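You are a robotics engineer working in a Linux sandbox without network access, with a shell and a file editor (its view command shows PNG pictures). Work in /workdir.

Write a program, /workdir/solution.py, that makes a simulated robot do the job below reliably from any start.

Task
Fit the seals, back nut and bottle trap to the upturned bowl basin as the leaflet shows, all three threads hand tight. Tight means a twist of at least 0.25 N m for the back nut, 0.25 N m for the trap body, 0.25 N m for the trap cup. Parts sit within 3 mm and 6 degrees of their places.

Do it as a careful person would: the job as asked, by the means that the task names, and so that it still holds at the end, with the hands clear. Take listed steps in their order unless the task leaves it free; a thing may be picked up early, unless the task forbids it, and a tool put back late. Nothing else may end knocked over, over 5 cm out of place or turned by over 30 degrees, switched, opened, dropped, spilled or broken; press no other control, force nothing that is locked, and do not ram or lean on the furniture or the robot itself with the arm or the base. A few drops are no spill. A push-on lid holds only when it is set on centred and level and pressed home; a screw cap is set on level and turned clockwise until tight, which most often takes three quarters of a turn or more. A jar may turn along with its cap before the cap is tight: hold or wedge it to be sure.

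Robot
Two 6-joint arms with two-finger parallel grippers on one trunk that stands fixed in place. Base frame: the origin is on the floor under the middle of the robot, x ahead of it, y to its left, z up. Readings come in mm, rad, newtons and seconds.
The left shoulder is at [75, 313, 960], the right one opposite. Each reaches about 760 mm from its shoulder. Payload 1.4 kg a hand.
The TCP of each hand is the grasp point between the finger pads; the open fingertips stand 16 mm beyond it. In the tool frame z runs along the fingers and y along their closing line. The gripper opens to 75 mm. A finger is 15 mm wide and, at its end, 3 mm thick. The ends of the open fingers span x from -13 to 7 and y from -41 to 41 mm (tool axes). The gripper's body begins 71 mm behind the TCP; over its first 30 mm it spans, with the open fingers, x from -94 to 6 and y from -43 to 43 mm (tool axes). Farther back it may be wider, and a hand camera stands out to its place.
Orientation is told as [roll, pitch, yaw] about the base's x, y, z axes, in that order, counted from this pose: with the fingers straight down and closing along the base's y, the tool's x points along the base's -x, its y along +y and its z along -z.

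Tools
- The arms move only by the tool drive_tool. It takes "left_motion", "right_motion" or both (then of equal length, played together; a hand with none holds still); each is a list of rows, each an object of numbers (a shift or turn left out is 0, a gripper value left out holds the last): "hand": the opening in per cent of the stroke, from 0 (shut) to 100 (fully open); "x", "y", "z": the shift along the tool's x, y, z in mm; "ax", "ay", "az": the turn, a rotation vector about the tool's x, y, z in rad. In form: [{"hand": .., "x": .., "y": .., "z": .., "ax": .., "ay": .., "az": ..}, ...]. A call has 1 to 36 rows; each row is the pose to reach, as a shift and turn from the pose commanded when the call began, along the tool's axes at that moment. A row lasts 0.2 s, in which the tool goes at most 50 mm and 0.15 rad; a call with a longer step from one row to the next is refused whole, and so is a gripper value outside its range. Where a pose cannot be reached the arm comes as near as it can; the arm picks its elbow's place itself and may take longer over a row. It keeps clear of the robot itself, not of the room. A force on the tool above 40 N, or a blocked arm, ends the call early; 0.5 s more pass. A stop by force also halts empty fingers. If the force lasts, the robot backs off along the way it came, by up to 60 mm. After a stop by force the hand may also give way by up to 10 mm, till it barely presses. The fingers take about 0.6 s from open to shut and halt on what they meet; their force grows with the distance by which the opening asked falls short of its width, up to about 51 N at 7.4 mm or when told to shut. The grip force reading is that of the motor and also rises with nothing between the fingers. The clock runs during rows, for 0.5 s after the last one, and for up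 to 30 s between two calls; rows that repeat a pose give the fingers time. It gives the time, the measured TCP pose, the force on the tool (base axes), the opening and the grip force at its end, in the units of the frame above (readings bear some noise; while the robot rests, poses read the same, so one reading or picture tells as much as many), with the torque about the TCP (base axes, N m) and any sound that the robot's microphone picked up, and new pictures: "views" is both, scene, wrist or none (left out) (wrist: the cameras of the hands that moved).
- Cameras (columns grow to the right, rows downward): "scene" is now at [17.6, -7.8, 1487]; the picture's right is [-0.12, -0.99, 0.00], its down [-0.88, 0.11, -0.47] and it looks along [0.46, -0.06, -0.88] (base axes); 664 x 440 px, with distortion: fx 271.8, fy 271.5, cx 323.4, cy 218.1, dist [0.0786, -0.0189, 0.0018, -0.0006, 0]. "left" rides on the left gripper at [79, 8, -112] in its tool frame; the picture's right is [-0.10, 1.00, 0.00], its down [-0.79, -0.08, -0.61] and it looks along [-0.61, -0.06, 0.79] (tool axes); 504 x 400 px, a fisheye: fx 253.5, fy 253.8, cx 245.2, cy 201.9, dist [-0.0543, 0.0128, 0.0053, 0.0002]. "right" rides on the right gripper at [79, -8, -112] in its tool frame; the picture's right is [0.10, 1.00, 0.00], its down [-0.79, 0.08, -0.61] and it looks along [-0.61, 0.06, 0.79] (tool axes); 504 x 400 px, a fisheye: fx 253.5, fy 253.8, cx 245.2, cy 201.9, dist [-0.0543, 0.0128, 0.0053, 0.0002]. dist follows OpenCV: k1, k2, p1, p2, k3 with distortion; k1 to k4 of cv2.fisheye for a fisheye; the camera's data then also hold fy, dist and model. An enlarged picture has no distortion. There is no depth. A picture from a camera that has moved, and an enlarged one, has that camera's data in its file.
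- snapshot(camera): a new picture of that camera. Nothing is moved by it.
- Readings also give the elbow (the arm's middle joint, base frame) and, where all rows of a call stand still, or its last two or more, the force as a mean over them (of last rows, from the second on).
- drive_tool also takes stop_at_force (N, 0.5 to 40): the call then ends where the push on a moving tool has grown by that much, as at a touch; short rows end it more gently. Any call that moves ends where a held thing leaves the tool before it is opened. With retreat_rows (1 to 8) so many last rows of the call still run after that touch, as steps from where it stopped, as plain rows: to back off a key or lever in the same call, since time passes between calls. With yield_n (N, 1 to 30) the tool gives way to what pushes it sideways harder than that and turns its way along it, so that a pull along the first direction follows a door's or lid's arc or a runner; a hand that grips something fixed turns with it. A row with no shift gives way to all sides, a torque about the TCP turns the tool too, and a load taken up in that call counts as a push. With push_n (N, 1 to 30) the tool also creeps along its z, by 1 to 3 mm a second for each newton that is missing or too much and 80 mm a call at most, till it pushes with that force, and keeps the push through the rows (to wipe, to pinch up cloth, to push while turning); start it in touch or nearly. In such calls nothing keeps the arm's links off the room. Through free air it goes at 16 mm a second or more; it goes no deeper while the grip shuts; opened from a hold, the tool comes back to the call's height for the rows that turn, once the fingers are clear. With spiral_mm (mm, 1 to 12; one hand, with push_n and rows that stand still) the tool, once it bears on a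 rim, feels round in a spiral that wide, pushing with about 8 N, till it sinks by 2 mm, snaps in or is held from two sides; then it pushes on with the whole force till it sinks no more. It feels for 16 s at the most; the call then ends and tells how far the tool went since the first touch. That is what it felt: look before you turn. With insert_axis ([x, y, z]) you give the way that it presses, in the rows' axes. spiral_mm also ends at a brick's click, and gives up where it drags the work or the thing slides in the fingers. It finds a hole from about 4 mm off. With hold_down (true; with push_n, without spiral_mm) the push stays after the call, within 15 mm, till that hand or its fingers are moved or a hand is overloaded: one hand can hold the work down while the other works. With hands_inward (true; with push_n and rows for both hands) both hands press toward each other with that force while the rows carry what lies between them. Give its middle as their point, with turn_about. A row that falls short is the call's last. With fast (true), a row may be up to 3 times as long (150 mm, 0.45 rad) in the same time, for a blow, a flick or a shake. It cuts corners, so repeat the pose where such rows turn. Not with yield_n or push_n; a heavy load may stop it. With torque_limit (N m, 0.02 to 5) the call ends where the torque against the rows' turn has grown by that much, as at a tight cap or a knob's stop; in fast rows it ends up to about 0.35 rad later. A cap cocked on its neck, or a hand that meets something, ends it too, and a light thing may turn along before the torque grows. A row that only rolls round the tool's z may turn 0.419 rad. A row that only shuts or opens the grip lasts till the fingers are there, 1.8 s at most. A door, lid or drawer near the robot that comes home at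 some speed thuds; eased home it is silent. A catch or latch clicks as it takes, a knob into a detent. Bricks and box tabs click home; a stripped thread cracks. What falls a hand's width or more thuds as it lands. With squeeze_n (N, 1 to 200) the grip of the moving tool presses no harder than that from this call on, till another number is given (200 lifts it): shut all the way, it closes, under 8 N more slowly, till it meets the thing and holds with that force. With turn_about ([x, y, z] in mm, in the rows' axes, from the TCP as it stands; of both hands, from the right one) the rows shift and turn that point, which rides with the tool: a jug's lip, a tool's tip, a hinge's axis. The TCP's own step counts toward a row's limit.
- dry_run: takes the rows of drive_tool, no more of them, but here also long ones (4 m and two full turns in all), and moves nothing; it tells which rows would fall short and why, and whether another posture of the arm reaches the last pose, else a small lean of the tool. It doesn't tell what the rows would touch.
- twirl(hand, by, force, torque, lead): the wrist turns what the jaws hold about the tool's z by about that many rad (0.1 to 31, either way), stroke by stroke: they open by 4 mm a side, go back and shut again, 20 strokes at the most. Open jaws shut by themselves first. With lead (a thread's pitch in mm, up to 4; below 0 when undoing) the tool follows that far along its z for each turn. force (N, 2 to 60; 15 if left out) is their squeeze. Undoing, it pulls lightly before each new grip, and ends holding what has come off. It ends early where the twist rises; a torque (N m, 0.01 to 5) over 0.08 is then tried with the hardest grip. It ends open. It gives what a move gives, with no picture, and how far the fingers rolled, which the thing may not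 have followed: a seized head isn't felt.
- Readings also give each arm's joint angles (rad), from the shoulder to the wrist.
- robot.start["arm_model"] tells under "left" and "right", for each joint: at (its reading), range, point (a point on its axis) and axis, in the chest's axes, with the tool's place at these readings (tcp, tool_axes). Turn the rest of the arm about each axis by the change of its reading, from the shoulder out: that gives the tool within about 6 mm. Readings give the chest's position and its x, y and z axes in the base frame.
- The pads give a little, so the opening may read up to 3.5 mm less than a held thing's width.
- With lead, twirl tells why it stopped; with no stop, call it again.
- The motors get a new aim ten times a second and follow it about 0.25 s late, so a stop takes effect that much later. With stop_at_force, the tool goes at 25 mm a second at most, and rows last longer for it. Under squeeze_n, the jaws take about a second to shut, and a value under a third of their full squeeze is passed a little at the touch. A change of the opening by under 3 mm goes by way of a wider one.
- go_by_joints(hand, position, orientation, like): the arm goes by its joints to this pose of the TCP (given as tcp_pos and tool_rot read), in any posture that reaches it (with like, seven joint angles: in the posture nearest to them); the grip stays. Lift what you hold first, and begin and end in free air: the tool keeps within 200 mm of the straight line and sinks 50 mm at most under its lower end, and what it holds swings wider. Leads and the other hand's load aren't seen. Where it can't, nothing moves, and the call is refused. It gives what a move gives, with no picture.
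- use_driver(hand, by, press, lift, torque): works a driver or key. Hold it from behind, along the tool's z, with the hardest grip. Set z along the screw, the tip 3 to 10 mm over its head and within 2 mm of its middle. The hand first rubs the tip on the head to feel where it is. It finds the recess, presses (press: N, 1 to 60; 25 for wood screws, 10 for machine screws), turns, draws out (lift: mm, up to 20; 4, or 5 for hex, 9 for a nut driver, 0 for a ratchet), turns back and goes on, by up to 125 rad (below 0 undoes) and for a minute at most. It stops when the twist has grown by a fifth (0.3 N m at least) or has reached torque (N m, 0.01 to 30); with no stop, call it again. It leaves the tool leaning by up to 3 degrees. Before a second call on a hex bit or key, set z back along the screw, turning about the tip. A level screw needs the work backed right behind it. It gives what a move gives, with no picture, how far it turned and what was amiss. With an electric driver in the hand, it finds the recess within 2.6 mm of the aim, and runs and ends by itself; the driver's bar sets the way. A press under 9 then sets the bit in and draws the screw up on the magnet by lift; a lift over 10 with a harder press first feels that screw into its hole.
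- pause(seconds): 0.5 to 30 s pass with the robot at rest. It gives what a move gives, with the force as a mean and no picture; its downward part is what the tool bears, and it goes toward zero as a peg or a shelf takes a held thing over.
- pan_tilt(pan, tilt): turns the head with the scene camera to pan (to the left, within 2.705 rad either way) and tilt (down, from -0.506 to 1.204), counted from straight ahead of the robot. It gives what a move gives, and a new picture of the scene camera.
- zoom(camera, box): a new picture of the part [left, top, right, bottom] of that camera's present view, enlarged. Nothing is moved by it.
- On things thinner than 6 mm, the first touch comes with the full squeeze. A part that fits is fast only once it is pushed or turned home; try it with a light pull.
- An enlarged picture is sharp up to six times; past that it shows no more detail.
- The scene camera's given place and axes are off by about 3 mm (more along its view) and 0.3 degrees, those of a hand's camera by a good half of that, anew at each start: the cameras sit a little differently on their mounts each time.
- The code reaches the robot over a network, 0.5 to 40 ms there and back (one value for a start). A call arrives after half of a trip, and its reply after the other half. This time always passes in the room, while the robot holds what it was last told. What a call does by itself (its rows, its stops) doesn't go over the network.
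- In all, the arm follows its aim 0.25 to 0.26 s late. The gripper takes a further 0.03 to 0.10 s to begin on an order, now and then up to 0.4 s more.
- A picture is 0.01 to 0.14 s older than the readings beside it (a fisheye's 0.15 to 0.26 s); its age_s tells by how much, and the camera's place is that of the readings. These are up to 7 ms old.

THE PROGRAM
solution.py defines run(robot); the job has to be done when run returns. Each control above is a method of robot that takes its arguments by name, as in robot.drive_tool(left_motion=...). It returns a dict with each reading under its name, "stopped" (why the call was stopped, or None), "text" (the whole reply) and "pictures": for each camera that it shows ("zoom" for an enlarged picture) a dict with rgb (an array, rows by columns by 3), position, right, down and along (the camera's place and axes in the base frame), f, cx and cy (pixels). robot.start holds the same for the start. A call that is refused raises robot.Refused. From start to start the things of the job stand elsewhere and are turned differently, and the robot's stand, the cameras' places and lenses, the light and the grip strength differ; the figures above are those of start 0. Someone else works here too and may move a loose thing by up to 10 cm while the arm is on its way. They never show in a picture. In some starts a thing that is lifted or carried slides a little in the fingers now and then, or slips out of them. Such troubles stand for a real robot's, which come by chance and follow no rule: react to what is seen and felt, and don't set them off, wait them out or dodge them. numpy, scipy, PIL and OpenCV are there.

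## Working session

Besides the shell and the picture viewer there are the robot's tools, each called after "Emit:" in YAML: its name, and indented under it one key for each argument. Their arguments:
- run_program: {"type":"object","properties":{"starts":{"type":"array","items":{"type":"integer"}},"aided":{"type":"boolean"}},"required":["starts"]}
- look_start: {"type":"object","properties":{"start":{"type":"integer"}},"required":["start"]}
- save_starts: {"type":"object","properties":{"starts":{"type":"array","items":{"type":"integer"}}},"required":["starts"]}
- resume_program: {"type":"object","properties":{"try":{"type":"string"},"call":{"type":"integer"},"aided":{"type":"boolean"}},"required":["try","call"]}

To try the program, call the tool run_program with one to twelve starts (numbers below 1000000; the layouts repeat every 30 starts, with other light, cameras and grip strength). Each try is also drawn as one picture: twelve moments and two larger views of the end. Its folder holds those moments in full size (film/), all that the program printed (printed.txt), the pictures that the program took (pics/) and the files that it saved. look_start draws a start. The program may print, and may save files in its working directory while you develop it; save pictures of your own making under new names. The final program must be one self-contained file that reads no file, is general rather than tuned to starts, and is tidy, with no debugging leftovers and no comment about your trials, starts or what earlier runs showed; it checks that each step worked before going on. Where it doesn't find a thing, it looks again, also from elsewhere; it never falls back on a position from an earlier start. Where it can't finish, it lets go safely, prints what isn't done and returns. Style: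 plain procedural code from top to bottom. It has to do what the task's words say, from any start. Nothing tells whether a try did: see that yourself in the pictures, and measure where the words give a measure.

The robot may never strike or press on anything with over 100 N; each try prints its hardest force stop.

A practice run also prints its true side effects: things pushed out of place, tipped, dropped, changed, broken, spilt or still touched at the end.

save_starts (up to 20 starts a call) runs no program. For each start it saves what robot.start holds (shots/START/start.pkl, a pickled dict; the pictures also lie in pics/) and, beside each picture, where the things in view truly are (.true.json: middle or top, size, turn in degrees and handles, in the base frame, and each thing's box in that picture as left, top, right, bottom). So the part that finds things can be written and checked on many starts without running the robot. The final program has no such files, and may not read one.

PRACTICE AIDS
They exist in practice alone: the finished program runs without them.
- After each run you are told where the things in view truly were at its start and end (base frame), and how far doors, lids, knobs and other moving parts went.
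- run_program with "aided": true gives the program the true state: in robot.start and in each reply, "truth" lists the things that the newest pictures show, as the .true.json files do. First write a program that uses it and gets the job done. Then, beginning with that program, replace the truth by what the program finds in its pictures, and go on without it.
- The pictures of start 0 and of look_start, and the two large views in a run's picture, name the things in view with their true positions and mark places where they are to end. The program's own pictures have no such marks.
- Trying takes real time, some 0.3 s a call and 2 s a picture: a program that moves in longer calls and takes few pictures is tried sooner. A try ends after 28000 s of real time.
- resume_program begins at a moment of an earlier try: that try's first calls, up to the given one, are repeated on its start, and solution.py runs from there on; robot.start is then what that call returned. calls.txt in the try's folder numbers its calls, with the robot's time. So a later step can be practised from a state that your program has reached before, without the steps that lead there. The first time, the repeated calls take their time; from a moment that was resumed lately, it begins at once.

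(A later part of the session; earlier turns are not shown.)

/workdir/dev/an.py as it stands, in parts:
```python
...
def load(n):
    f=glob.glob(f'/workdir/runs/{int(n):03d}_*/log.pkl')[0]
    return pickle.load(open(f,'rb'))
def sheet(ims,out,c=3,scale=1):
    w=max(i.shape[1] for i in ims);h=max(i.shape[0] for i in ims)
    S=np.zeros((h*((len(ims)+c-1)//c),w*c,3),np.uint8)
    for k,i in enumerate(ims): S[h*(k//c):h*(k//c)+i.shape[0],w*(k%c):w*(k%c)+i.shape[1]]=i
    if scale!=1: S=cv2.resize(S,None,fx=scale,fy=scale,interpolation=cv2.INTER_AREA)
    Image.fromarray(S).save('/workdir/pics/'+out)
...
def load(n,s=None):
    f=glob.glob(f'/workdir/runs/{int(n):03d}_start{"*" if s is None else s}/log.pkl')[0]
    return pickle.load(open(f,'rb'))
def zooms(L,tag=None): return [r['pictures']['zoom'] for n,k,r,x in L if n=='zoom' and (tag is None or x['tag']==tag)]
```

```bash
cd /workdir/dev && cat e7.py ex.py rec.py build.sh lib.py k3.py vn.py; ls ../runs ../shots | head -80
```

```text
def main(robot):
    arms,world=start_up(robot)
    used=set(); last=[None]
    def use(hand):
        if last[0] not in (None,hand): park(arms[last[0]],world)
        last[0]=hand
        if hand not in used: calibrate(arms[hand],world); used.add(hand)
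        return arms[hand]
    for name in ORDER:
        plan=plan_move(world,name); print('#',name,plan[:2],np.degrees(plan[2:]))
        _,hand,tilt,bearing,onto=plan; arm=use(hand)
        held=pick(arm,world,name,bearing,tilt)
        if held is None: return
        mouth,seat=mouth_and_seat(world,name)
        floor=seat+max(0.5,2-GRIPS[name][1]) if name in ORDER[:2] else 92 if name=='back nut' else seat-20 if name in('dip tube','trap body','trap cup') else seat
        held,stack,h=put_on(arm,world,name,held,onto,tilt,floor)
        if h>mouth-4: return
        place=frame(UP*(seat if name in ORDER[:2] else h),turn(z=heading(tool_now(arm)@held)))
        let_go(arm,mouth-h+22)
        stack,place,q=see_fitted(arm,world,name,stack,place); print('  truth',tr(name))
        if name in('back nut','trap body','trap cup'):
            tip=GRIPS[name][1]+(2 if name=='back nut' else 0)
            world['fitted'][name]=place
            _,hand,tilt,hi=plan_strokes(world,name,place[2,3]+tip-4,60*DEG); print('  strokes',hand,np.degrees([tilt,hi]))
            arm=use(hand); stack=world['basin']; b=hi
            travel(arm,world,tool_for(apply(stack,UP*(stack_top(world)+20)),b,tilt))
            del world['fitted'][name]
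            tight=False
            for k in range(30):
                stack,place,q=see_fitted(arm,world,name,stack,place,4 if k else 7)
                if name=='back nut': b=hi+wrapped(heading(stack@place)+30*DEG-hi+(20*DEG if k==0 else 0),60*DEG)-(20*DEG if k==0 else 0)
                goal=tool_for(apply(stack,UP*(place[2,3]+tip)),b,tilt)
                if k==0:
                    drive(arm,line(arm,raised(goal,stack_top(world)-place[2,3]+15),8)); drive(arm,line(arm,goal,8)); continue
                settle(arm,goal,1.0); set_grip(arm,0,35)
                sweep=heading(tool_now(arm))-(hi-60*DEG); inhand=inverse(tool_now(arm))@stack@place; inhand[1,3]=0
                n=3 if (k<16 and name=='back nut') else 1
                for part in range(4//n):
                    stroke(arm,apply(tool_now(arm),inhand[:3,3]),sweep/(4//n)); r=arm['reply']
                    if n==1 and (name=='back nut' or part==3 or r[hand+'_ft_torque'][2]>.25): snap(arm,world,stack,place[2,3],'turn')
                    print('   turn',k,round(np.degrees(heading(tool_now(arm))),1),r[hand+'_ft_torque'],r[hand+'_force'],np.degrees(arm['aim']-arm['read']).round(1),tr(name)[1:3],TRUTH['bowl basin']['centre'][:2],TRUTH['bowl basin']['yaw'],arm['opening'])
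                    if r[hand+'_ft_torque'][2]>.55 or abs(TRUTH['bowl basin']['yaw']+90)>8+8*ORDER.index(name)/2: tight=True; break
                place=frame(place[:3,3]*UP-UP*.38,turn(z=heading(tool_now(arm)@inhand))); stack=frame(stack[:3,3])
                relax(arm); set_grip(arm,75)
                if tight: break
                t0=tool_now(arm); axis=apply(stack,UP*place[2,3]); t1=tool_for(apply(stack,UP*(place[2,3]+tip)),heading(t0),tilt)
                drive(arm,[joints_at(arm,spun(t1,axis,a)) for a in np.linspace(0,hi-heading(t0),10)[1:]])
            drive(arm,line(arm,raised(tool_now(arm),50),10))
            stack,place,q=see_fitted(arm,world,name,stack,place); print('  truth',tr(name))
        world['fitted'][name]=frame(place[:3,3]*UP,turn(z=heading(stack@place)))
def truth_world(robot):
    T=TRUTH
    world={'basin':frame([*T['bowl basin']['centre'][:2],725]),'fitted':{},'loose':{},'fixtures':np.zeros((0,4))}
    for n in ORDER: world['loose'][n]=frame([*T[n]['centre'][:2],T[n]['foot_top_z'][0]],turn(z=T[n]['yaw']*DEG))
    world['ribs']=T['washer board']['yaw']*DEG
    return world
def start_up(robot):
    arms={h:new_arm(robot,h) for h in ('left','right')}
    for h,a in arms.items():
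        anchor_aim(a)
        p,b=PARKED[h]; drive(a,line(a,tool_for(p,b,0),45))
    r=robot.pan_tilt(pan=-0.1,tilt=1.0)
    return arms,truth_world(robot)
def tr(n):
    t=TRUTH[n]; return n,t['centre'],t['yaw'],t['tilt'],t['foot_top_z']
def state(arm,tag=''):
    r=arm['reply'];h=arm['hand']
    print('  ',tag,'lag',np.degrees(arm['aim']-arm['read']),'F',r[h+'_force'],'M',r[h+'_ft_torque'],'w',arm['opening'],r['stopped'])
def snap(arm,world,stack,height,tag):
    pic=hand_picture(arm,apply(stack,UP*height),65); note('snap',pic=pic,tag=tag,tool=tool_now(arm),hand=arm['hand'],opening=arm['opening'],stack=stack); return pic
def save_state(**k): note('state',data=pickle.dumps({n:({h:{kk:vv for kk,vv in a.items() if kk not in('robot',)} for h,a in v.items()} if n=='arms' else v) for n,v in k.items()}))
import pickle, time
np.set_printoptions(precision=2,suppress=True,linewidth=200)
LOG=[]; TRUTH={}; NOTES=[]
class Rec:
    def __init__(s,robot):
        s.r=robot; s.start=robot.start; s.Refused=robot.Refused; LOG.append(('start',{},robot.start,None)); s.see(robot.start)
    def see(s,r):
        for t in r.get('truth',[]): TRUTH[t['name']]=t
    def __getattr__(s,n):
        f=getattr(s.r,n)
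        def g(**k):
            r=f(**k); s.see(r); LOG.append((n,k,r,dict(tag=TAG[0]))); return r
        return g
TAG=[None]
def note(kind,**k): NOTES.append(dict(k,kind=kind,call=len(LOG)-1))
def dump():
    pickle.dump(LOG,open('log.pkl','wb')); pickle.dump(NOTES,open('notes.pkl','wb'))
def run(robot):
    robot=Rec(robot)
    try: main(robot)
    finally: dump()

LAGS=[]
_take=take_readings
def take_readings(arm,reply):
    _take(arm,reply); h=arm['hand']
    NOTES.append(dict(kind='lag',call=len(LOG)-1,hand=h,aim=arm['aim'],read=arm['read'],F=reply[h+'_force'],M=reply[h+'_ft_torque'],stopped=reply.get('stopped')))
#!/bin/bash
# build.sh exp.py : parts + recorder + experiment
cd /workdir/dev; cat p[0-9]_*.py rec.py "$@" > ../solution.py; python3 -m py_compile ../solution.py && echo built
import os,sys,time,pickle,glob
for f in sorted(glob.glob('/workdir/dev/p[0-9]_*.py')): exec(compile(open(f).read(),f,'exec'))
from an import load,zooms,sheet,jq
np.set_printoptions(suppress=True,linewidth=200,formatter={"float":lambda v:"%5.2f"%v})
def draw(pic,group,pose,blockers=(),im=None,s=1,col=None):
    e=contour(pic,group,pose,blockers); u,n=edge_pixels(pic,e,pose)
    if im is None: im=cv2.resize(pic['rgb'],None,fx=s,fy=s,interpolation=cv2.INTER_CUBIC)
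    for p,t in zip(u,e[:,10]): cv2.circle(im,tuple(int(round(v)) for v in (p+.5)*s-.5),1,col or ((255,0,255) if t else (0,255,255)),-1)
    return im
from lib import *
import json
def truth(s):
    d={}
    for c in ['scene','left','right']:
        for t in json.load(open(f'../shots/{s}/pics/000_{c}.true.json'))['things']: d[t['name']]=t
    return d
B={1:(535,-150),2:(585,-200),9:(535,-200),13:(585,0),19:(535,-150),27:(535,-50)}
def tworld(s):
    T=truth(s); b=T['bowl basin']['centre'][:2] if 'bowl basin' in T else B[s]
    world={'basin':frame([*b,725]),'fitted':{},'loose':{},'fixtures':np.zeros((0,4))}
    for n in ORDER: world['loose'][n]=frame([*T[n]['centre'][:2],T[n]['foot_top_z'][0]],turn(z=T[n]['yaw']*DEG))
    world['ribs']=T['slip washer']['yaw']*DEG
    return world
if __name__=='__main__':
  for s in map(int,sys.argv[1:]):
    w=tworld(s); o=f'{s:2d} {int(w["basin"][0,3])},{int(w["basin"][1,3]):4d}'; t=time.time()
    for n in ORDER:
        p=plan_move(w,n); o+=f' |{(p[1] or "-")[0]}{p[2]/DEG:.0f} {p[0]:.1f}'
        seat=mouth_and_seat(w,n)[1]; del w['loose'][n]; w['fitted'][n]=frame(UP*seat)
        if n in('back nut','trap cup'):
            p=plan_strokes(w,n,seat+GRIPS[n][1]+3,60*DEG); o+=f' [{p[1][0]}{p[2]/DEG:.0f},{p[3]/DEG:.0f} {p[0]+.3*p[2]:.1f}]'
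    print(o,round(time.time()-t))
# vn.py run start out idx... : show notes (with overlay)
from lib import *
def notes(r,s,lag=False): return [n for n in pickle.load(open(f'/workdir/runs/{int(r):03d}_start{s}/notes.pkl','rb')) if (n['kind']=='lag')==lag]
def render(n,over=True):
    pic=n['pic']; im=pic['rgb'].copy()
    if over and 'seen' in n:
        B=[({'tint':'plain','opening':n['opening']},n['tool'])] if 'tool' in n else []
        G=stack_group({'fitted':n['fitted']}) if n['kind']=='stack' else [(SHAPES[n['name']],frame())]
        im=draw(pic,G,n['seen'],B)
        if n['kind']=='fitted': im=draw(pic,stack_group({'fitted':n['fitted']}),n['stack'],B+[(G[0][0],n['seen'])],im,col=(0,255,0))
    cv2.putText(im,f"{n.get('i')} {n['kind']} {n.get('name',n.get('tag',''))} {n.get('q',0):.2f}",(4,16),0,.55,(255,255,0),2)
    return im
if __name__=='__main__':
    N=notes(sys.argv[1],sys.argv[2])
    for i,n in enumerate(N): n['i']=i
    if len(sys.argv)==3: print(' '.join(f"{i}{n['kind'][:2]}:{n.get('name',n.get('tag',''))[:7]}" for i,n in enumerate(N))); sys.exit()
    ids=sys.argv[3:]
    ims=[render(N[int(a.rstrip('r'))],not a.endswith('r')) for a in ids]
    sheet(ims,'a.png',3 if len(ims)<=9 else 4,1 if len(ims)<=6 else .8 if len(ims)<=9 else .7)
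../runs:
003_start1
004_start1
005_start1
006_start1
006_start31
006_start61
007_start0
007_start17
007_start18
007_start20
007_start23
007_start29
007_start3
007_start7
008_start3
008_start7
009_start0
009_start3
009_start7
010_start3
010_start7
011_start7
012_start3
012_start7
013_start3
013_start7
014_start7
015_start0
015_start7
016_start0
016_start18

../shots:
0
1
10
11
12
13
14
15
16
17
18
19
2
20
21
22
23
24
25
26
27
28
29
3
4
5
6
7
8
9
```

```bash
cd /workdir/dev && cat an.py; cat e1.py | head -80; ls ../runs/007_start0 ../runs/007_start0/pics | head -60; cat ../shots/0/pics/000_scene.true.json | head -c 2500
```

```text
import pickle, numpy as np, sys, glob, cv2
from PIL import Image
from kin import *
from scipy.spatial.transform import Rotation as Rot
np.set_printoptions(precision=2,suppress=True,linewidth=200)
def load(n):
    f=glob.glob(f'/workdir/runs/{int(n):03d}_*/log.pkl')[0]
    return pickle.load(open(f,'rb'))
def sheet(ims,out,c=3,scale=1):
    w=max(i.shape[1] for i in ims);h=max(i.shape[0] for i in ims)
    S=np.zeros((h*((len(ims)+c-1)//c),w*c,3),np.uint8)
    for k,i in enumerate(ims): S[h*(k//c):h*(k//c)+i.shape[0],w*(k%c):w*(k%c)+i.shape[1]]=i
    if scale!=1: S=cv2.resize(S,None,fx=scale,fy=scale,interpolation=cv2.INTER_AREA)
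    Image.fromarray(S).save('/workdir/pics/'+out)
def jq(r,h):
    q=np.delete(np.array(r[h+'_joint angles']),2)
    if h=='left': q=q*[-1,1,1,1,-1,-1]+[0,0,0,0,np.pi,0]
    return q
def load(n,s=None):
    f=glob.glob(f'/workdir/runs/{int(n):03d}_start{"*" if s is None else s}/log.pkl')[0]
    return pickle.load(open(f,'rb'))
def zooms(L,tag=None): return [r['pictures']['zoom'] for n,k,r,x in L if n=='zoom' and (tag is None or x['tag']==tag)]
def main(robot):
    arms={h:new_arm(robot,h) for h in ('left','right')}
    for h,a in arms.items():
        anchor_aim(a)
        p,b=PARKED[h]; drive(a,line(a,tool_for(p,b,0),45))
    a=arms['right']; rng=np.random.default_rng(0)
    for i in range(14):
        T=tool_for(np.array((500,-150,900))+rng.uniform(-30,30,3),0.3+rng.uniform(-.5,.5),rng.uniform(20,40)*DEG)
        drive(a,line(a,T,30))
        g0=gap(tool_now(a),T); n=len(LOG); settle(a,T,0.6); g=gap(tool_now(a),T); n=len(LOG)-n
        d=[]
        for k in range(1,3):
            T2=raised(T,-8*k); drive(a,[joints_at(a,T2)]); g2=gap(tool_now(a),T2); d+=list(g2[:3])
        print(g0[:3],n,g[:3],np.degrees(g[3:]),np.round(d,1))
    print(np.degrees(a['lag']),a['reply']['t'])
../runs/007_start0:
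calls.txt
film
film.png
log.pkl
pics
printed.txt
solution.py

../runs/007_start0/pics:
000_left.json
000_left.png
000_right.json
000_right.png
000_scene.json
000_scene.png
003_scene.json
003_scene.png
004_zoom.json
004_zoom.png
005_zoom.json
005_zoom.png
006_zoom.json
006_zoom.png
007_zoom.json
007_zoom.png
008_zoom.json
008_zoom.png
012_zoom.json
012_zoom.png
014_zoom.json
014_zoom.png
016_zoom.json
016_zoom.png
018_zoom.json
018_zoom.png
021_zoom.json
021_zoom.png
023_zoom.json
023_zoom.png
025_zoom.json
025_zoom.png
027_zoom.json
027_zoom.png
030_zoom.json
030_zoom.png
032_zoom.json
032_zoom.png
034_zoom.json
034_zoom.png
037_zoom.json
037_zoom.png
039_zoom.json
039_zoom.png
041_zoom.json
041_zoom.png
045_zoom.json
045_zoom.png
047_zoom.json
047_zoom.png
{"time_s": 0.0, "things": [{"name": "thick seal", "centre": [587.0, 323.0, 729.0], "size": [57.0, 57.0, 9.0], "yaw": 126.0, "tilt": 0, "foot_top_z": [725.0, 734.0], "box": [195, 177, 214, 193]}, {"name": "slip washer", "centre": [470.0, 298.0, 742.0], "size": [57.0, 57.0, 4.0], "yaw": -93.0, "tilt": 0, "foot_top_z": [740.0, 744.0], "box": [198, 205, 218, 221]}, {"name": "stepped washer", "centre": [465.0, 223.0, 745.0], "size": [41.0, 41.0, 11.0], "yaw": -93.0, "tilt": 0, "foot_top_z": [740.0, 751.0], "box": [225, 205, 239, 217]}, {"name": "dip tube", "centre": [515.0, -248.0, 756.0], "size": [29.0, 29.0, 62.0], "yaw": 88.0, "tilt": 0, "foot_top_z": [725.0, 787.0], "box": [372, 172, 384, 190]}, {"name": "cup seal", "centre": [461.0, 148.0, 742.0], "size": [55.0, 55.0, 4.0], "yaw": -93.0, "tilt": 0, "foot_top_z": [740.0, 744.0], "box": [248, 203, 267, 218]}, {"name": "back nut", "centre": [639.0, 197.0, 731.0], "size": [51.0, 59.0, 12.0], "yaw": 86.0, "tilt": 0, "foot_top_z": [725.0, 737.0], "box": [235, 162, 252, 177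]}, {"name": "trap body", "centre": [376.0, -239.0, 758.0], "size": [55.0, 68.0, 66.0], "yaw": -27.0, "tilt": 0, "foot_top_z": [725.0, 791.0], "box": [372, 208, 398, 232]}, {"name": "trap cup", "centre": [466.0, -437.0, 751.0], "size": [57.0, 57.0, 53.0], "yaw": 5.0, "tilt": 0, "foot_top_z": [725.0, 778.0], "box": [427, 184, 449, 201]}, {"name": "bowl basin", "centre": [535.0, -50.0, 782.0], "size": [236.0, 236.0, 114.0], "yaw": -90.0, "tilt": 0, "foot_top_z": [725.0, 839.0], "box": [283, 157, 341, 219]}, {"name": "washer board", "centre": [465.0, 223.0, 732.0], "size": [234.0, 80.0, 15.0], "yaw": -93.0, "tilt": 0, "foot_top_z": [725.0, 740.0], "box": [194, 201, 272, 228]}]}
```

```bash
cd /workdir/dev && tail -c 9000 ../runs/016_start18/printed.txt
```

```text
 -1.5  0.8 -1.2  0.8  0.7] ([535.0, 0.0, 917.0], 36.0) [535.0, 0.0] -90.0 0.0
   turn 15 30.0 [-0.07, 0.07, 0.04] [6.5, 4.4, 0.7] [ 0.4 -1.2  0.3 -0.5  0.8  0.7] ([535.0, 0.0, 917.0], 36.0) [535.0, 0.0] -90.0 0.0
   turn 15 15.0 [0.03, -0.07, 0.04] [-5.7, -5.2, -2.1] [ 0.5  1.4 -1.1  1.1  1.   0.7] ([535.0, 0.0, 917.0], 36.0) [535.0, 0.0] -90.0 0.0
   turn 15 -0.2 [0.03, -0.02, 0.08] [-6.4, -6.0, -1.0] [ 0.4  1.7 -1.4  1.7  0.6  0.7] ([535.0, 0.0, 917.0], 36.0) [535.0, 0.0] -90.0 0.0
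  fitted trap cup [ -0.02   0.01 202.78] 98 0.43 0.44
   turn 16 44.9 [-0.05, 0.06, 0.08] [8.1, 3.5, 1.2] [ 0.4 -1.5  0.7 -0.9  0.6  0.6] ([535.0, 0.0, 917.0], 35.0) [535.0, 0.0] -90.0 0.5
   turn 16 29.9 [-0.05, 0.08, 0.06] [6.0, 3.4, 1.3] [ 0.5 -1.4  0.7 -1.3  1.   0.8] ([535.0, 0.0, 917.0], 35.0) [535.0, 0.0] -90.0 0.5
   turn 16 14.9 [0.08, -0.07, 0.05] [-6.0, -6.0, -1.8] [ 0.4  1.5 -1.3  1.3  0.6  0.9] ([535.0, 0.0, 917.0], 35.0) [535.0, 0.0] -90.0 0.5
   turn 16 -0.2 [0.05, -0.02, 0.11] [-6.6, -6.7, -2.8] [ 0.3  1.8 -1.8  1.8  0.5  0.7] ([535.0, 0.0, 917.0], 35.0) [535.0, 0.0] -90.0 0.5
  fitted trap cup [ -0.    -0.01 202.41] 37 0.38 0.44
   turn 17 45.2 [-0.05, 0.08, 0.06] [7.7, 3.5, 0.8] [ 0.4 -1.6  0.7 -0.9  0.9  0.7] ([535.0, 0.0, 917.0], 29.0) [535.0, 0.0] -90.0 0.1
   turn 17 30.0 [-0.04, 0.1, 0.08] [7.0, 3.0, 1.8] [ 0.5 -1.4  0.7 -1.2  0.9  0.7] ([535.0, 0.0, 917.0], 29.0) [535.0, 0.0] -90.0 0.1
   turn 17 15.1 [0.04, -0.06, 0.1] [-6.3, -5.5, -2.3] [ 0.6  1.7 -1.6  1.6  1.1  0.7] ([535.0, 0.0, 917.0], 29.0) [535.0, 0.0] -90.0 0.1
   turn 17 0.1 [0.06, -0.06, 0.1] [-6.1, -6.8, -2.8] [ 0.5  1.7 -1.5  1.8  0.7  1. ] ([535.0, 0.0, 917.0], 29.0) [535.0, 0.0] -90.0 0.1
  fitted trap cup [  0.02  -0.03 202.07] -22 0.38 0.38
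   turn 18 44.6 [-0.03, 0.04, 0.04] [7.0, 3.0, 1.5] [ 0.6 -1.4  0.2 -0.6  0.8  0.7] ([535.0, 0.0, 917.0], 29.0) [535.0, 0.0] -90.0 0.0
   turn 18 29.4 [-0.03, 0.1, 0.1] [7.0, 3.4, 1.6] [ 0.6 -1.5  0.4 -0.8  0.9  0.6] ([535.0, 0.0, 917.0], 29.0) [535.0, 0.0] -90.0 0.0
   turn 18 14.7 [0.05, -0.07, 0.1] [-6.4, -5.6, -2.4] [ 0.5  1.4 -1.5  1.3  1.   0.9] ([535.0, 0.0, 917.0], 29.0) [535.0, 0.0] -90.0 0.0
   turn 18 -0.1 [0.11, -0.04, 0.09] [-6.1, -5.7, -1.6] [ 0.5  1.8 -1.8  2.2  0.8  1. ] ([535.0, 0.0, 917.0], 29.0) [535.0, 0.0] -90.0 0.0
  fitted trap cup [  0.03  -0.07 205.7 ] -82 0.4 0.39
   turn 19 45.2 [-0.07, 0.09, 0.06] [8.9, 4.1, 2.5] [ 0.5 -1.5  0.6 -0.9  0.7  0.7] ([535.0, 0.0, 917.0], 26.0) [535.0, 0.0] -90.0 0.0
   turn 19 29.8 [-0.04, 0.09, 0.07] [6.2, 3.5, 0.9] [ 0.5 -1.6  0.9 -1.3  0.7  0.6] ([535.0, 0.0, 917.0], 26.0) [535.0, 0.0] -90.0 0.0
   turn 19 14.9 [0.03, -0.06, 0.08] [-4.9, -6.0, -1.7] [ 0.5  1.6 -1.9  1.3  1.1  0.9] ([535.0, 0.0, 917.0], 26.0) [535.0, 0.0] -90.0 0.0
   turn 19 -0.4 [0.01, -0.03, 0.11] [-5.0, -5.1, -1.0] [ 0.4  1.4 -1.   1.5  0.5  0.7] ([535.0, 0.0, 917.0], 26.0) [535.0, 0.0] -90.0 0.0
  fitted trap cup [  0.06  -0.02 208.88] -145 0.39 0.42
   turn 20 45.1 [-0.07, 0.08, 0.09] [7.5, 3.1, 1.4] [ 0.5 -1.4  0.6 -0.9  0.7  0.7] ([535.0, 0.0, 917.0], 26.0) [535.0, 0.0] -90.0 0.1
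   turn 20 30.0 [-0.05, 0.09, 0.06] [6.2, 3.8, 1.5] [ 0.6 -1.5  0.7 -1.1  0.9  0.9] ([535.0, 0.0, 917.0], 26.0) [535.0, 0.0] -90.0 0.1
   turn 20 14.9 [0.02, -0.01, 0.1] [-6.3, -6.3, -1.7] [ 0.3  1.3 -1.5  1.   0.5  0.9] ([535.0, 0.0, 917.0], 26.0) [535.0, 0.0] -90.0 0.1
   turn 20 -0.1 [0.03, -0.05, 0.08] [-6.3, -6.6, -2.3] [ 0.4  1.7 -2.1  1.8  0.8  0.8] ([535.0, 0.0, 917.0], 26.0) [535.0, 0.0] -90.0 0.1
  fitted trap cup [  0.     0.02 206.36] 153 0.38 0.33
   turn 21 44.9 [-0.05, 0.07, 0.06] [7.2, 3.6, 1.5] [ 0.5 -1.6  1.  -1.4  0.7  0.6] ([535.0, 0.0, 917.0], 20.0) [535.0, 0.0] -90.0 0.2
   turn 21 29.7 [-0.07, 0.05, 0.04] [7.7, 3.1, 1.4] [ 0.5 -1.5  0.6 -1.   0.9  0.6] ([535.0, 0.0, 917.0], 20.0) [535.0, 0.0] -90.0 0.2
   turn 21 14.6 [0.0, -0.07, 0.07] [-5.9, -4.2, -2.0] [ 0.5  1.4 -1.6  1.1  0.9  0.7] ([535.0, 0.0, 917.0], 20.0) [535.0, 0.0] -90.0 0.2
   turn 21 -0.5 [0.04, -0.05, 0.08] [-6.0, -6.6, -1.2] [ 0.4  1.7 -1.5  1.7  0.5  0.8] ([535.0, 0.0, 917.0], 20.0) [535.0, 0.0] -90.0 0.2
  fitted trap cup [ -0.06   0.03 209.13] 93 0.39 0.39
   turn 22 44.5 [-0.06, 0.08, 0.08] [7.1, 2.7, 2.0] [ 0.5 -1.3  0.3 -0.7  0.6  0.7] ([535.0, 0.0, 917.0], 20.0) [535.0, 0.0] -90.0 0.0
   turn 22 29.3 [-0.07, 0.07, 0.05] [7.0, 3.4, 0.8] [ 0.5 -1.5  0.8 -1.3  0.8  0.5] ([535.0, 0.0, 917.0], 20.0) [535.0, 0.0] -90.0 0.0
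   turn 22 14.3 [0.02, -0.06, 0.09] [-6.5, -4.9, -2.9] [ 0.5  1.5 -1.7  1.6  0.8  0.6] ([535.0, 0.0, 917.0], 20.0) [535.0, 0.0] -90.0 0.0
   turn 22 -0.5 [0.05, -0.05, 0.04] [-6.5, -6.7, -1.9] [ 0.5  1.7 -1.3  1.8  0.9  0.7] ([535.0, 0.0, 917.0], 20.0) [535.0, 0.0] -90.0 0.0
  fitted trap cup [ -0.03   0.01 211.33] 31 0.4 0.43
   turn 23 45.0 [-0.04, 0.06, 0.09] [7.6, 3.3, 1.5] [ 0.5 -1.5  0.6 -1.   0.9  0.9] ([535.0, 0.0, 917.0], 16.0) [535.0, 0.0] -90.0 0.0
   turn 23 29.8 [-0.07, 0.02, 0.04] [5.7, 2.8, 0.6] [ 0.5 -1.5  0.7 -1.2  0.7  0.7] ([535.0, 0.0, 917.0], 16.0) [535.0, 0.0] -90.0 0.0
   turn 23 14.8 [0.07, -0.03, 0.07] [-5.0, -4.5, -1.8] [ 0.5  1.2 -1.2  0.9  0.8  0.8] ([535.0, 0.0, 917.0], 16.0) [535.0, 0.0] -90.0 0.0
   turn 23 0.1 [0.06, -0.01, 0.05] [-6.4, -7.0, -3.2] [ 0.6  1.4 -1.5  0.9  1.1  1. ] ([535.0, 0.0, 917.0], 16.0) [535.0, 0.0] -90.0 0.0
  fitted trap cup [  0.03  -0.01 211.02] -31 0.41 0.44
   turn 24 44.6 [-0.07, 0.12, 0.09] [8.1, 3.1, 1.5] [ 0.5 -1.4  0.5 -0.9  0.6  0.7] ([535.0, 0.0, 917.0], 13.0) [535.0, 0.0] -90.0 0.0
   turn 24 29.5 [-0.05, 0.07, 0.06] [5.8, 3.2, 1.6] [ 0.6 -1.6  0.8 -1.2  0.9  0.7] ([535.0, 0.0, 917.0], 13.0) [535.0, 0.0] -90.0 0.0
   turn 24 14.6 [0.04, -0.03, 0.08] [-6.5, -5.2, -2.9] [ 0.4  1.3 -1.4  0.8  0.8  0.8] ([535.0, 0.0, 917.0], 13.0) [535.0, 0.0] -90.0 0.0
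   turn 24 -0.4 [0.07, 0.0, 0.11] [-6.8, -6.2, -2.9] [ 0.5  1.5 -1.8  1.2  0.8  0.7] ([535.0, 0.0, 917.0], 13.0) [535.0, 0.0] -90.0 0.0
  fitted trap cup [  0.04  -0.02 214.51] -92 0.39 0.35
   turn 25 45.5 [-0.07, 0.07, 0.09] [7.2, 3.2, 1.6] [ 0.5 -1.5  0.7 -1.   0.8  0.7] ([535.0, 0.0, 917.0], 13.0) [535.0, 0.0] -90.0 0.0
   turn 25 30.2 [-0.07, 0.07, 0.06] [5.6, 2.4, 1.6] [ 0.6 -1.5  0.7 -1.2  1.   0.8] ([535.0, 0.0, 917.0], 13.0) [535.0, 0.0] -90.0 0.0
   turn 25 15.1 [0.04, -0.08, 0.08] [-5.9, -5.8, -3.4] [ 0.5  1.3 -1.6  0.9  1.1  0.7] ([535.0, 0.0, 917.0], 13.0) [535.0, 0.0] -90.0 0.0
   turn 25 0.1 [0.06, 0.0, 0.09] [-6.2, -6.5, -2.5] [ 0.5  1.5 -1.8  1.3  1.   0.9] ([535.0, 0.0, 917.0], 13.0) [535.0, 0.0] -90.0 0.0
  fitted trap cup [  0.08  -0.03 216.5 ] -154 0.39 0.5
   turn 26 44.9 [-0.06, 0.06, 0.08] [7.5, 2.7, 2.6] [ 0.6 -1.5  0.6 -0.9  1.   0.8] ([535.0, 0.0, 917.0], 13.0) [535.0, 0.0] -90.0 0.1
   turn 26 29.8 [-0.07, 0.06, 0.05] [5.4, 2.9, 2.1] [ 0.5 -1.5  0.8 -1.3  0.8  0.7] ([535.0, 0.0, 917.0], 13.0) [535.0, 0.0] -90.0 0.1
   turn 26 14.6 [0.06, -0.06, 0.08] [-6.2, -6.1, -3.0] [ 0.5  1.3 -1.6  0.8  0.6  0.7] ([535.0, 0.0, 917.0], 13.0) [535.0, 0.0] -90.0 0.1
   turn 26 -0.2 [0.06, -0.04, 0.07] [-5.0, -6.5, -2.8] [ 0.5  1.4 -2.1  1.5  0.9  1. ] ([535.0, 0.0, 917.0], 13.0) [535.0, 0.0] -90.0 0.1
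  fitted trap cup [  0.01   0.   213.95] 146 0.34 0.43
   turn 27 44.8 [-0.06, 0.04, 0.1] [7.4, 3.0, 2.7] [ 0.5 -1.3  0.2 -0.7  0.8  0.8] ([535.0, 0.0, 917.0], 13.0) [535.0, 0.0] -90.0 0.0
   turn 27 29.6 [-0.03, 0.04, 0.07] [6.1, 3.2, 2.1] [ 0.5 -1.3  0.5 -1.   0.8  0.7] ([535.0, 0.0, 917.0], 13.0) [535.0, 0.0] -90.0 0.0
   turn 27 14.8 [0.04, -0.06, 0.08] [-7.6, -5.7, -2.5] [ 0.4  1.3 -1.5  0.8  0.8  0.8] ([535.0, 0.0, 917.0], 13.0) [535.0, 0.0] -90.0 0.0
   turn 27 -0.0 [0.07, -0.05, 0.09] [-5.9, -7.3, -1.7] [ 0.5  1.6 -2.1  1.3  0.9  0.8] ([535.0, 0.0, 917.0], 13.0) [535.0, 0.0] -90.0 0.0
  fitted trap cup [  0.01  -0.03 214.28] 86 0.34 0.44
   turn 28 44.7 [-0.05, 0.06, 0.05] [7.5, 2.6, 2.2] [ 0.4 -1.4  0.5 -0.8  0.6  0.6] ([535.0, 0.0, 917.0], 13.0) [535.0, 0.0] -90.0 0.0
   turn 28 29.7 [-0.04, 0.1, 0.08] [5.6, 3.2, 0.6] [ 0.4 -1.3  0.5 -1.2  0.9  0.6] ([535.0, 0.0, 917.0], 13.0) [535.0, 0.0] -90.0 0.0
   turn 28 14.7 [0.02, -0.05, 0.1] [-6.1, -4.1, -2.3] [ 0.5  1.4 -1.6  1.1  0.9  0.7] ([535.0, 0.0, 917.0], 13.0) [535.0, 0.0] -90.0 0.0
   turn 28 -0.1 [0.07, -0.07, 0.09] [-5.8, -6.6, -3.6] [ 0.5  1.5 -2.1  1.3  1.   0.7] ([535.0, 0.0, 917.0], 13.0) [535.0, 0.0] -90.0 0.0
  fitted trap cup [ -0.02   0.01 213.22] 24 0.36 0.34
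   turn 29 44.7 [-0.03, 0.07, 0.03] [6.3, 2.3, 0.6] [ 0.5 -1.3  0.6 -1.   0.9  0.7] ([535.0, 0.0, 917.0], 13.0) [535.0, 0.0] -90.0 0.0
   turn 29 29.6 [-0.05, 0.06, 0.06] [6.0, 3.0, 1.6] [ 0.5 -1.3  0.5 -1.   0.8  0.6] ([535.0, 0.0, 917.0], 13.0) [535.0, 0.0] -90.0 0.0
   turn 29 14.5 [0.06, -0.06, 0.08] [-6.0, -6.0, -3.8] [ 0.5  1.2 -1.5  0.8  0.8  0.7] ([535.0, 0.0, 917.0], 13.0) [535.0, 0.0] -90.0 0.0
   turn 29 -0.2 [0.08, -0.02, 0.09] [-4.5, -6.1, -2.5] [ 0.5  1.4 -2.   1.4  0.9  0.8] ([535.0, 0.0, 917.0], 13.0) [535.0, 0.0] -90.0 0.0
  fitted trap cup [ -0.02  -0.01 216.17] -36 0.33 0.33
  truth ('trap cup', [535.0, 0.0, 917.0], 13.0, 0, [891.0, 944.0])
```

```bash
cd /workdir/dev && rm -f ../pics/a.png; cat > q1.py <<'E'
from lib import *
ims=[]
for s in (0,3,7,17,18,20,23,29):
    L=load(7,s)
    for n,k,r,x in L:
        if n=='pan_tilt':
            p=r['pictures']['scene']; ims.append(p['rgb']); break
    if s==0:
        print({k:(v if k!='rgb' else v.shape) for k,v in p.items()})
        print([(n,x and x['tag'],k.get('box')) for n,k,r,x in L if n in('zoom','pan_tilt')][:12], [r['pictures']['zoom']['rgb'].shape for n,k,r,x in L if n=='zoom'][:8])
sheet(ims,'a.png',3,1)
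E
python3 q1.py
```

```text
{'position': array([23.30, -6.90, 1492.80]), 'right': array([-0.10, -0.99,  0.00]), 'down': array([-0.84,  0.08, -0.54]), 'along': array([ 0.54, -0.05, -0.84]), 'f': 271.8, 'cx': 323.4, 'cy': 218.1, 'fy': 271.5, 'dist': array([ 0.08, -0.02,  0.00, -0.00,  0.00]), 'model': 'radial', 'age_s': 0.036, 'rgb': (440, 664, 3)}
[('pan_tilt', 'scene', None), ('zoom', 'tile', [372.8221535546462, 148.38560158375475, 491.23143493025134, 266.7948829593599]), ('zoom', 'tile', [262.7101349487486, 151.23832042198433, 392.76565903844715, 281.29384451168283]), ('zoom', 'tile', [156.92693404304583, 163.33676206670782, 281.0997283311023, 287.50955635476424]), ('zoom', 'all', [140, 100, 510, 340]), ('zoom', 'bowl basin', [279.5861198676025, 164.19865312020536, 362.2785238914472, 246.89105714405005]), ('zoom', 'bowl basin', [141.2605928216114, 0.0, 363.76534820104104, 182.6926286210393]), ('zoom', 'bowl basin', [133.79928028118206, 0.0, 379.30248843015227, 218.31240753713735]), ('zoom', 'bowl basin', [137.80427728228446, 0.0, 374.12600371425367, 205.5574424546069]), ('zoom', 'bowl basin', [146.35876143727506, 0.0, 363.1949024767144, 198.4989470450182]), ('zoom', 'bowl basin', [145.92078425327617, 0.0, 384.96383054806, 202.8679913358231]), ('zoom', 'bowl basin', [144.41983764825665, 0.0, 385.73046047775966, 203.75159126833023])] [(441, 664, 3), (441, 664, 3), (441, 664, 3), (441, 664, 3), (441, 664, 3), (504, 504, 3), (504, 504, 3), (504, 504, 3)]
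```

View /workdir/pics/a.png

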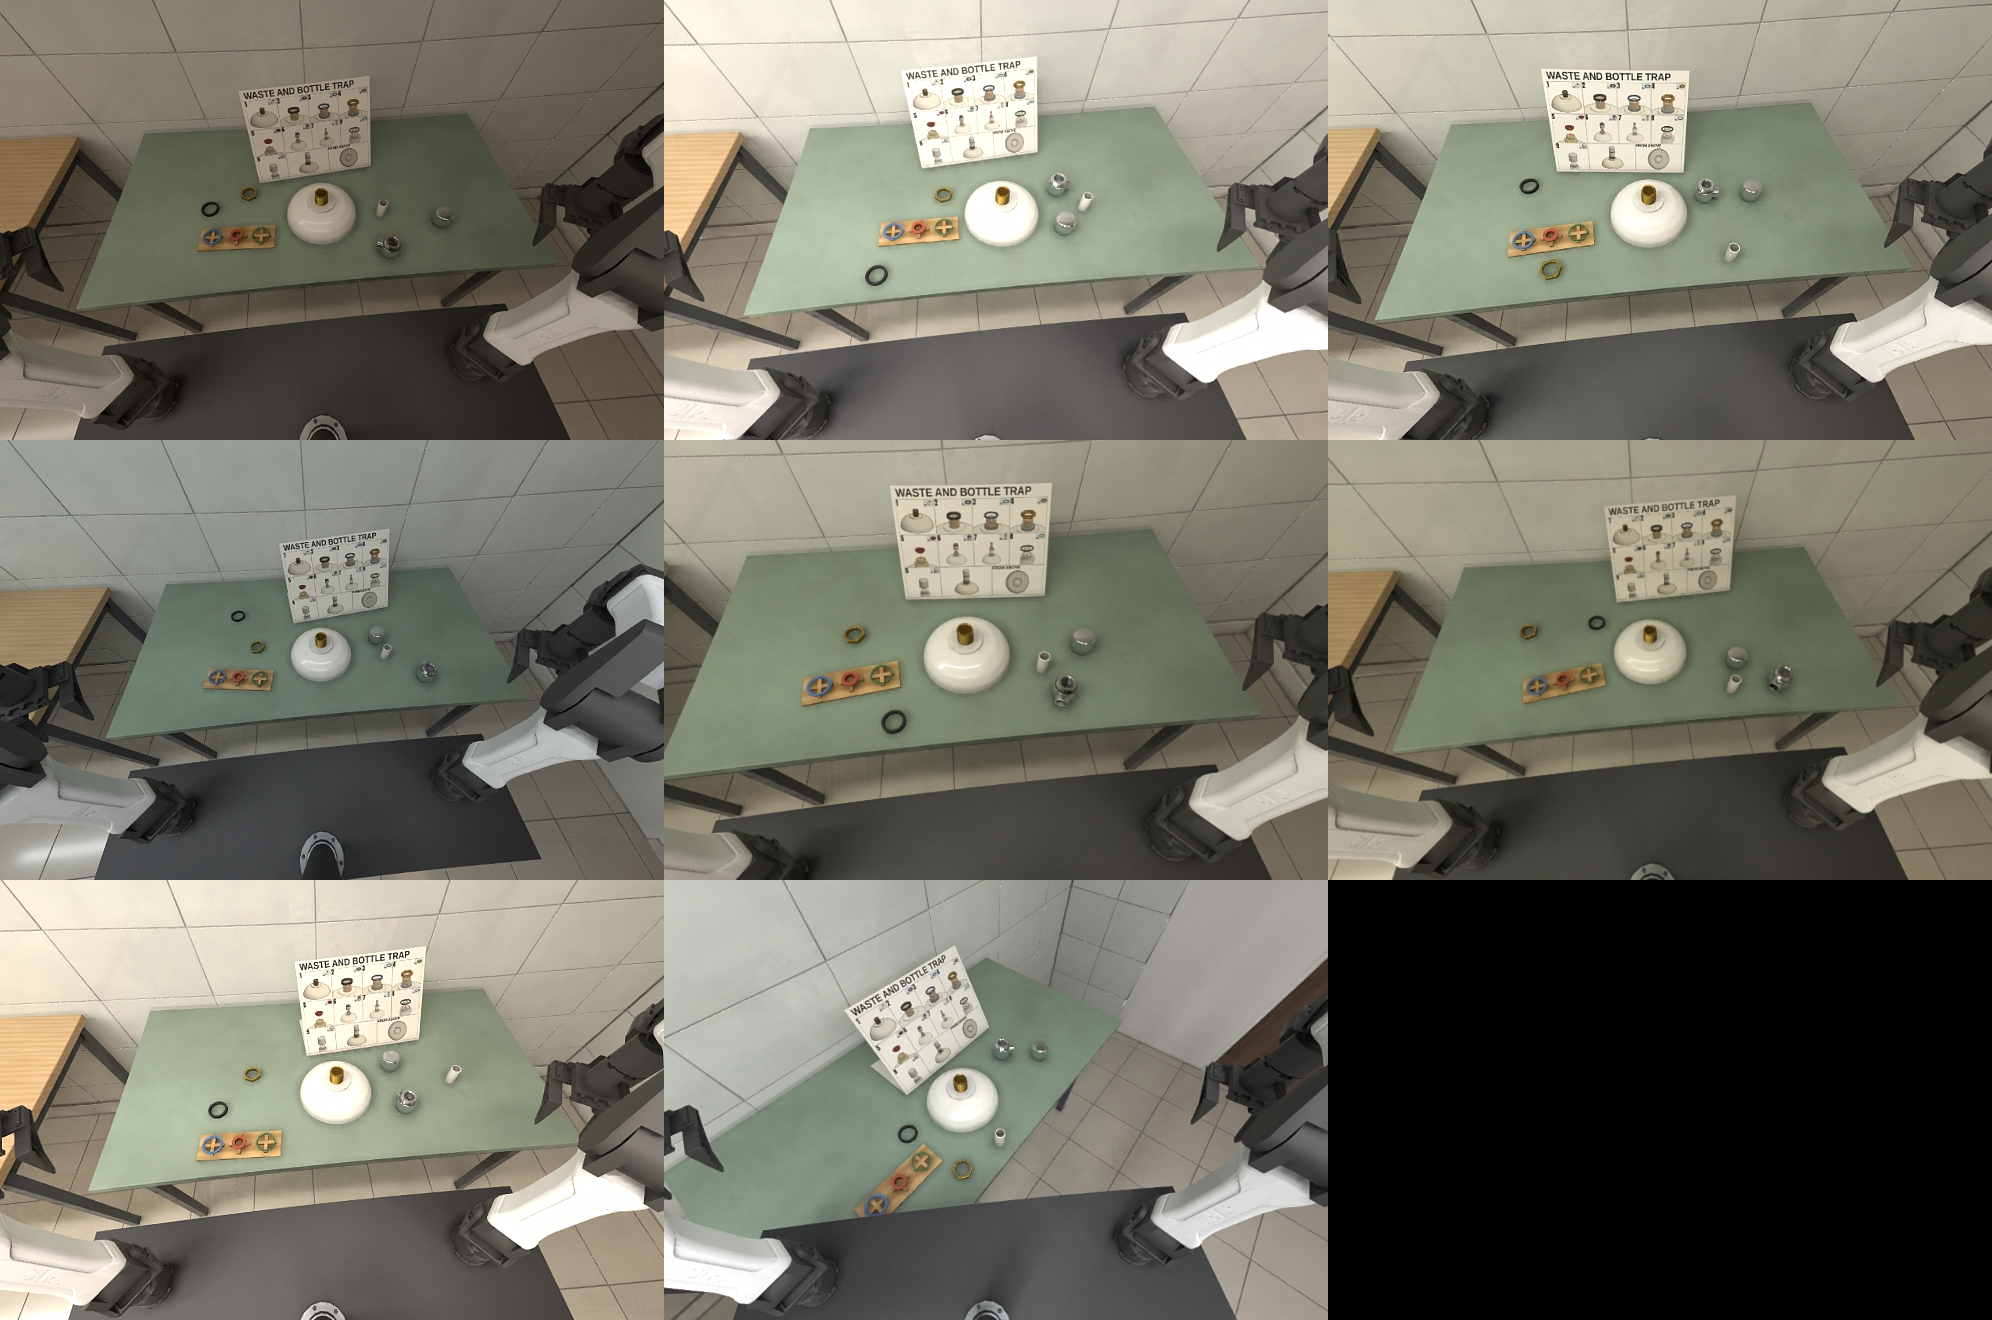

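```bash
cd /workdir/dev && rm -f ../pics/a.png; cat > q1.py <<'E'
from lib import *
ims=[]
for s in (0,17,29):
    L=load(7,s)
    ims+=[z['rgb'] for z in zooms(L,'tile')][:3]
    z=zooms(L,'tile')[0]; print({k:(v if k!='rgb' else v.shape) for k,v in z.items()})
sheet(ims,'a.png',3,1)
E
python3 q1.py; cat ../runs/007_start29/solution.py | sed -n '/^def main/,$p' | head -60
```

```text
{'position': array([23.30, -6.90, 1492.80]), 'right': array([-0.10, -0.99,  0.00]), 'down': array([-0.84,  0.08, -0.54]), 'along': array([ 0.54, -0.05, -0.84]), 'f': 1016.0, 'cx': -65.9, 'cy': 259.2, 'age_s': 0.03, 'rgb': (441, 664, 3)}
{'position': array([23.20, -6.80, 1492.70]), 'right': array([-0.10, -1.00,  0.00]), 'down': array([-0.84,  0.08, -0.54]), 'along': array([ 0.54, -0.05, -0.84]), 'f': 1016.7, 'cx': -67.1, 'cy': 260.3, 'age_s': 0.021, 'rgb': (441, 664, 3)}
{'position': array([23.30, -6.90, 1492.70]), 'right': array([-0.10, -1.00,  0.00]), 'down': array([-0.84,  0.08, -0.54]), 'along': array([ 0.54, -0.05, -0.84]), 'f': 1016.3, 'cx': -66.5, 'cy': 259.9, 'age_s': 0.082, 'rgb': (441, 664, 3)}
def main(robot):
    T={}
    def upd(r):
        for t in r.get('truth',[]): T[t['name']]=np.array(t['centre'])
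    upd(robot.start)
    for h in ['left','right']: CMD[h]=pose(robot.start,h)
    park={'left':[230,500,990],'right':[230,-500,990]}
    for h in park: goj(robot,h,park[h],toolR(rad(30 if h=='left' else -30),0))
    robot.tag='scene'
    r=robot.pan_tilt(pan=-0.1,tilt=1.0); upd(r); cam=r['pictures']['scene']
    for y in (-420,-70,280):
        robot.tag='tile'; upd(zoomat(robot,'scene',cam,np.array([510,y,740.]),215))
    robot.tag='all'; upd(robot.zoom(camera='scene',box=[140,100,510,340]))
    rng=np.random.default_rng(int(robot.start['left_tcp_pos'][0]*10))
    if 'bowl basin' not in T:
        print('no basin'); return
    B=np.r_[T['bowl basin'][:2],839.]
    robot.tag='bowl basin'; zoomat(robot,'scene',cam,B-[0,0,70],135)
    def look(h,n,p,R,c,rr):
        robot.tag='go'
        r=jmove(robot,h,p,R)
        robot.tag=n
        p,R=pose(r,h); s=1 if h=='left' else -1
        c0=robot.start['pictures'][h]; p0,R0=pose(robot.start,h); M=R@R0.T
        cam=dict(c0,position=p+M@(c0['position']-p0),right=M@c0['right'],down=M@c0['down'],along=M@c0['along'])
        upd(zoomat(robot,h,cam,c,rr))
    for h in ('right','left'):
        C=[]
        for i in range(400):
            az,t,dz=rng.uniform(-120,120),rng.uniform(-15,58),rng.uniform(45,75)
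            if ok(h,B+[0,0,dz],toolR(rad(az),rad(t))) and abs(az-(20 if h=='right' else -35))<85: C.append((az,t,dz))
        C=sorted(C[:14 if h=='right' else 8])
        if C: jmove(robot,h,[330,-250 if h=='right' else 250,950],toolR(0,rad(20)))
        for az,t,dz in C: look(h,'bowl basin',B+[0,0,dz],toolR(rad(az),rad(t)),B-[0,0,25],75)
        if C: jmove(robot,h,[330,-250 if h=='right' else 250,950],toolR(0,rad(20)))
        for n in (['trap body','trap body','dip tube','trap cup'] if h=='right' else ['cup seal','stepped washer','slip washer','thick seal','back nut']):
            if n not in T: continue
            top=T[n]+[0,0,T[n][2]-725 if h=='right' else 0]
            for i in range(400):
                az,t=rng.uniform(-45,45),rng.uniform(0,50)
                R=toolR(rad(az),rad(t)); p=top+[0,0,60]-R[:,2]*10
                if ok(h,p,R) and (p+R@[86,0,-122])[2]>(830 if h=='right' else 790): look(h,n,p,R,T[n],60); break
        p,R=CMD[h]; jmove(robot,h,[330,-400 if h=='right' else 300,950],toolR(0,rad(20)))
        jmove(robot,h,park[h],toolR(rad(30 if h=='left' else -30),0))
```

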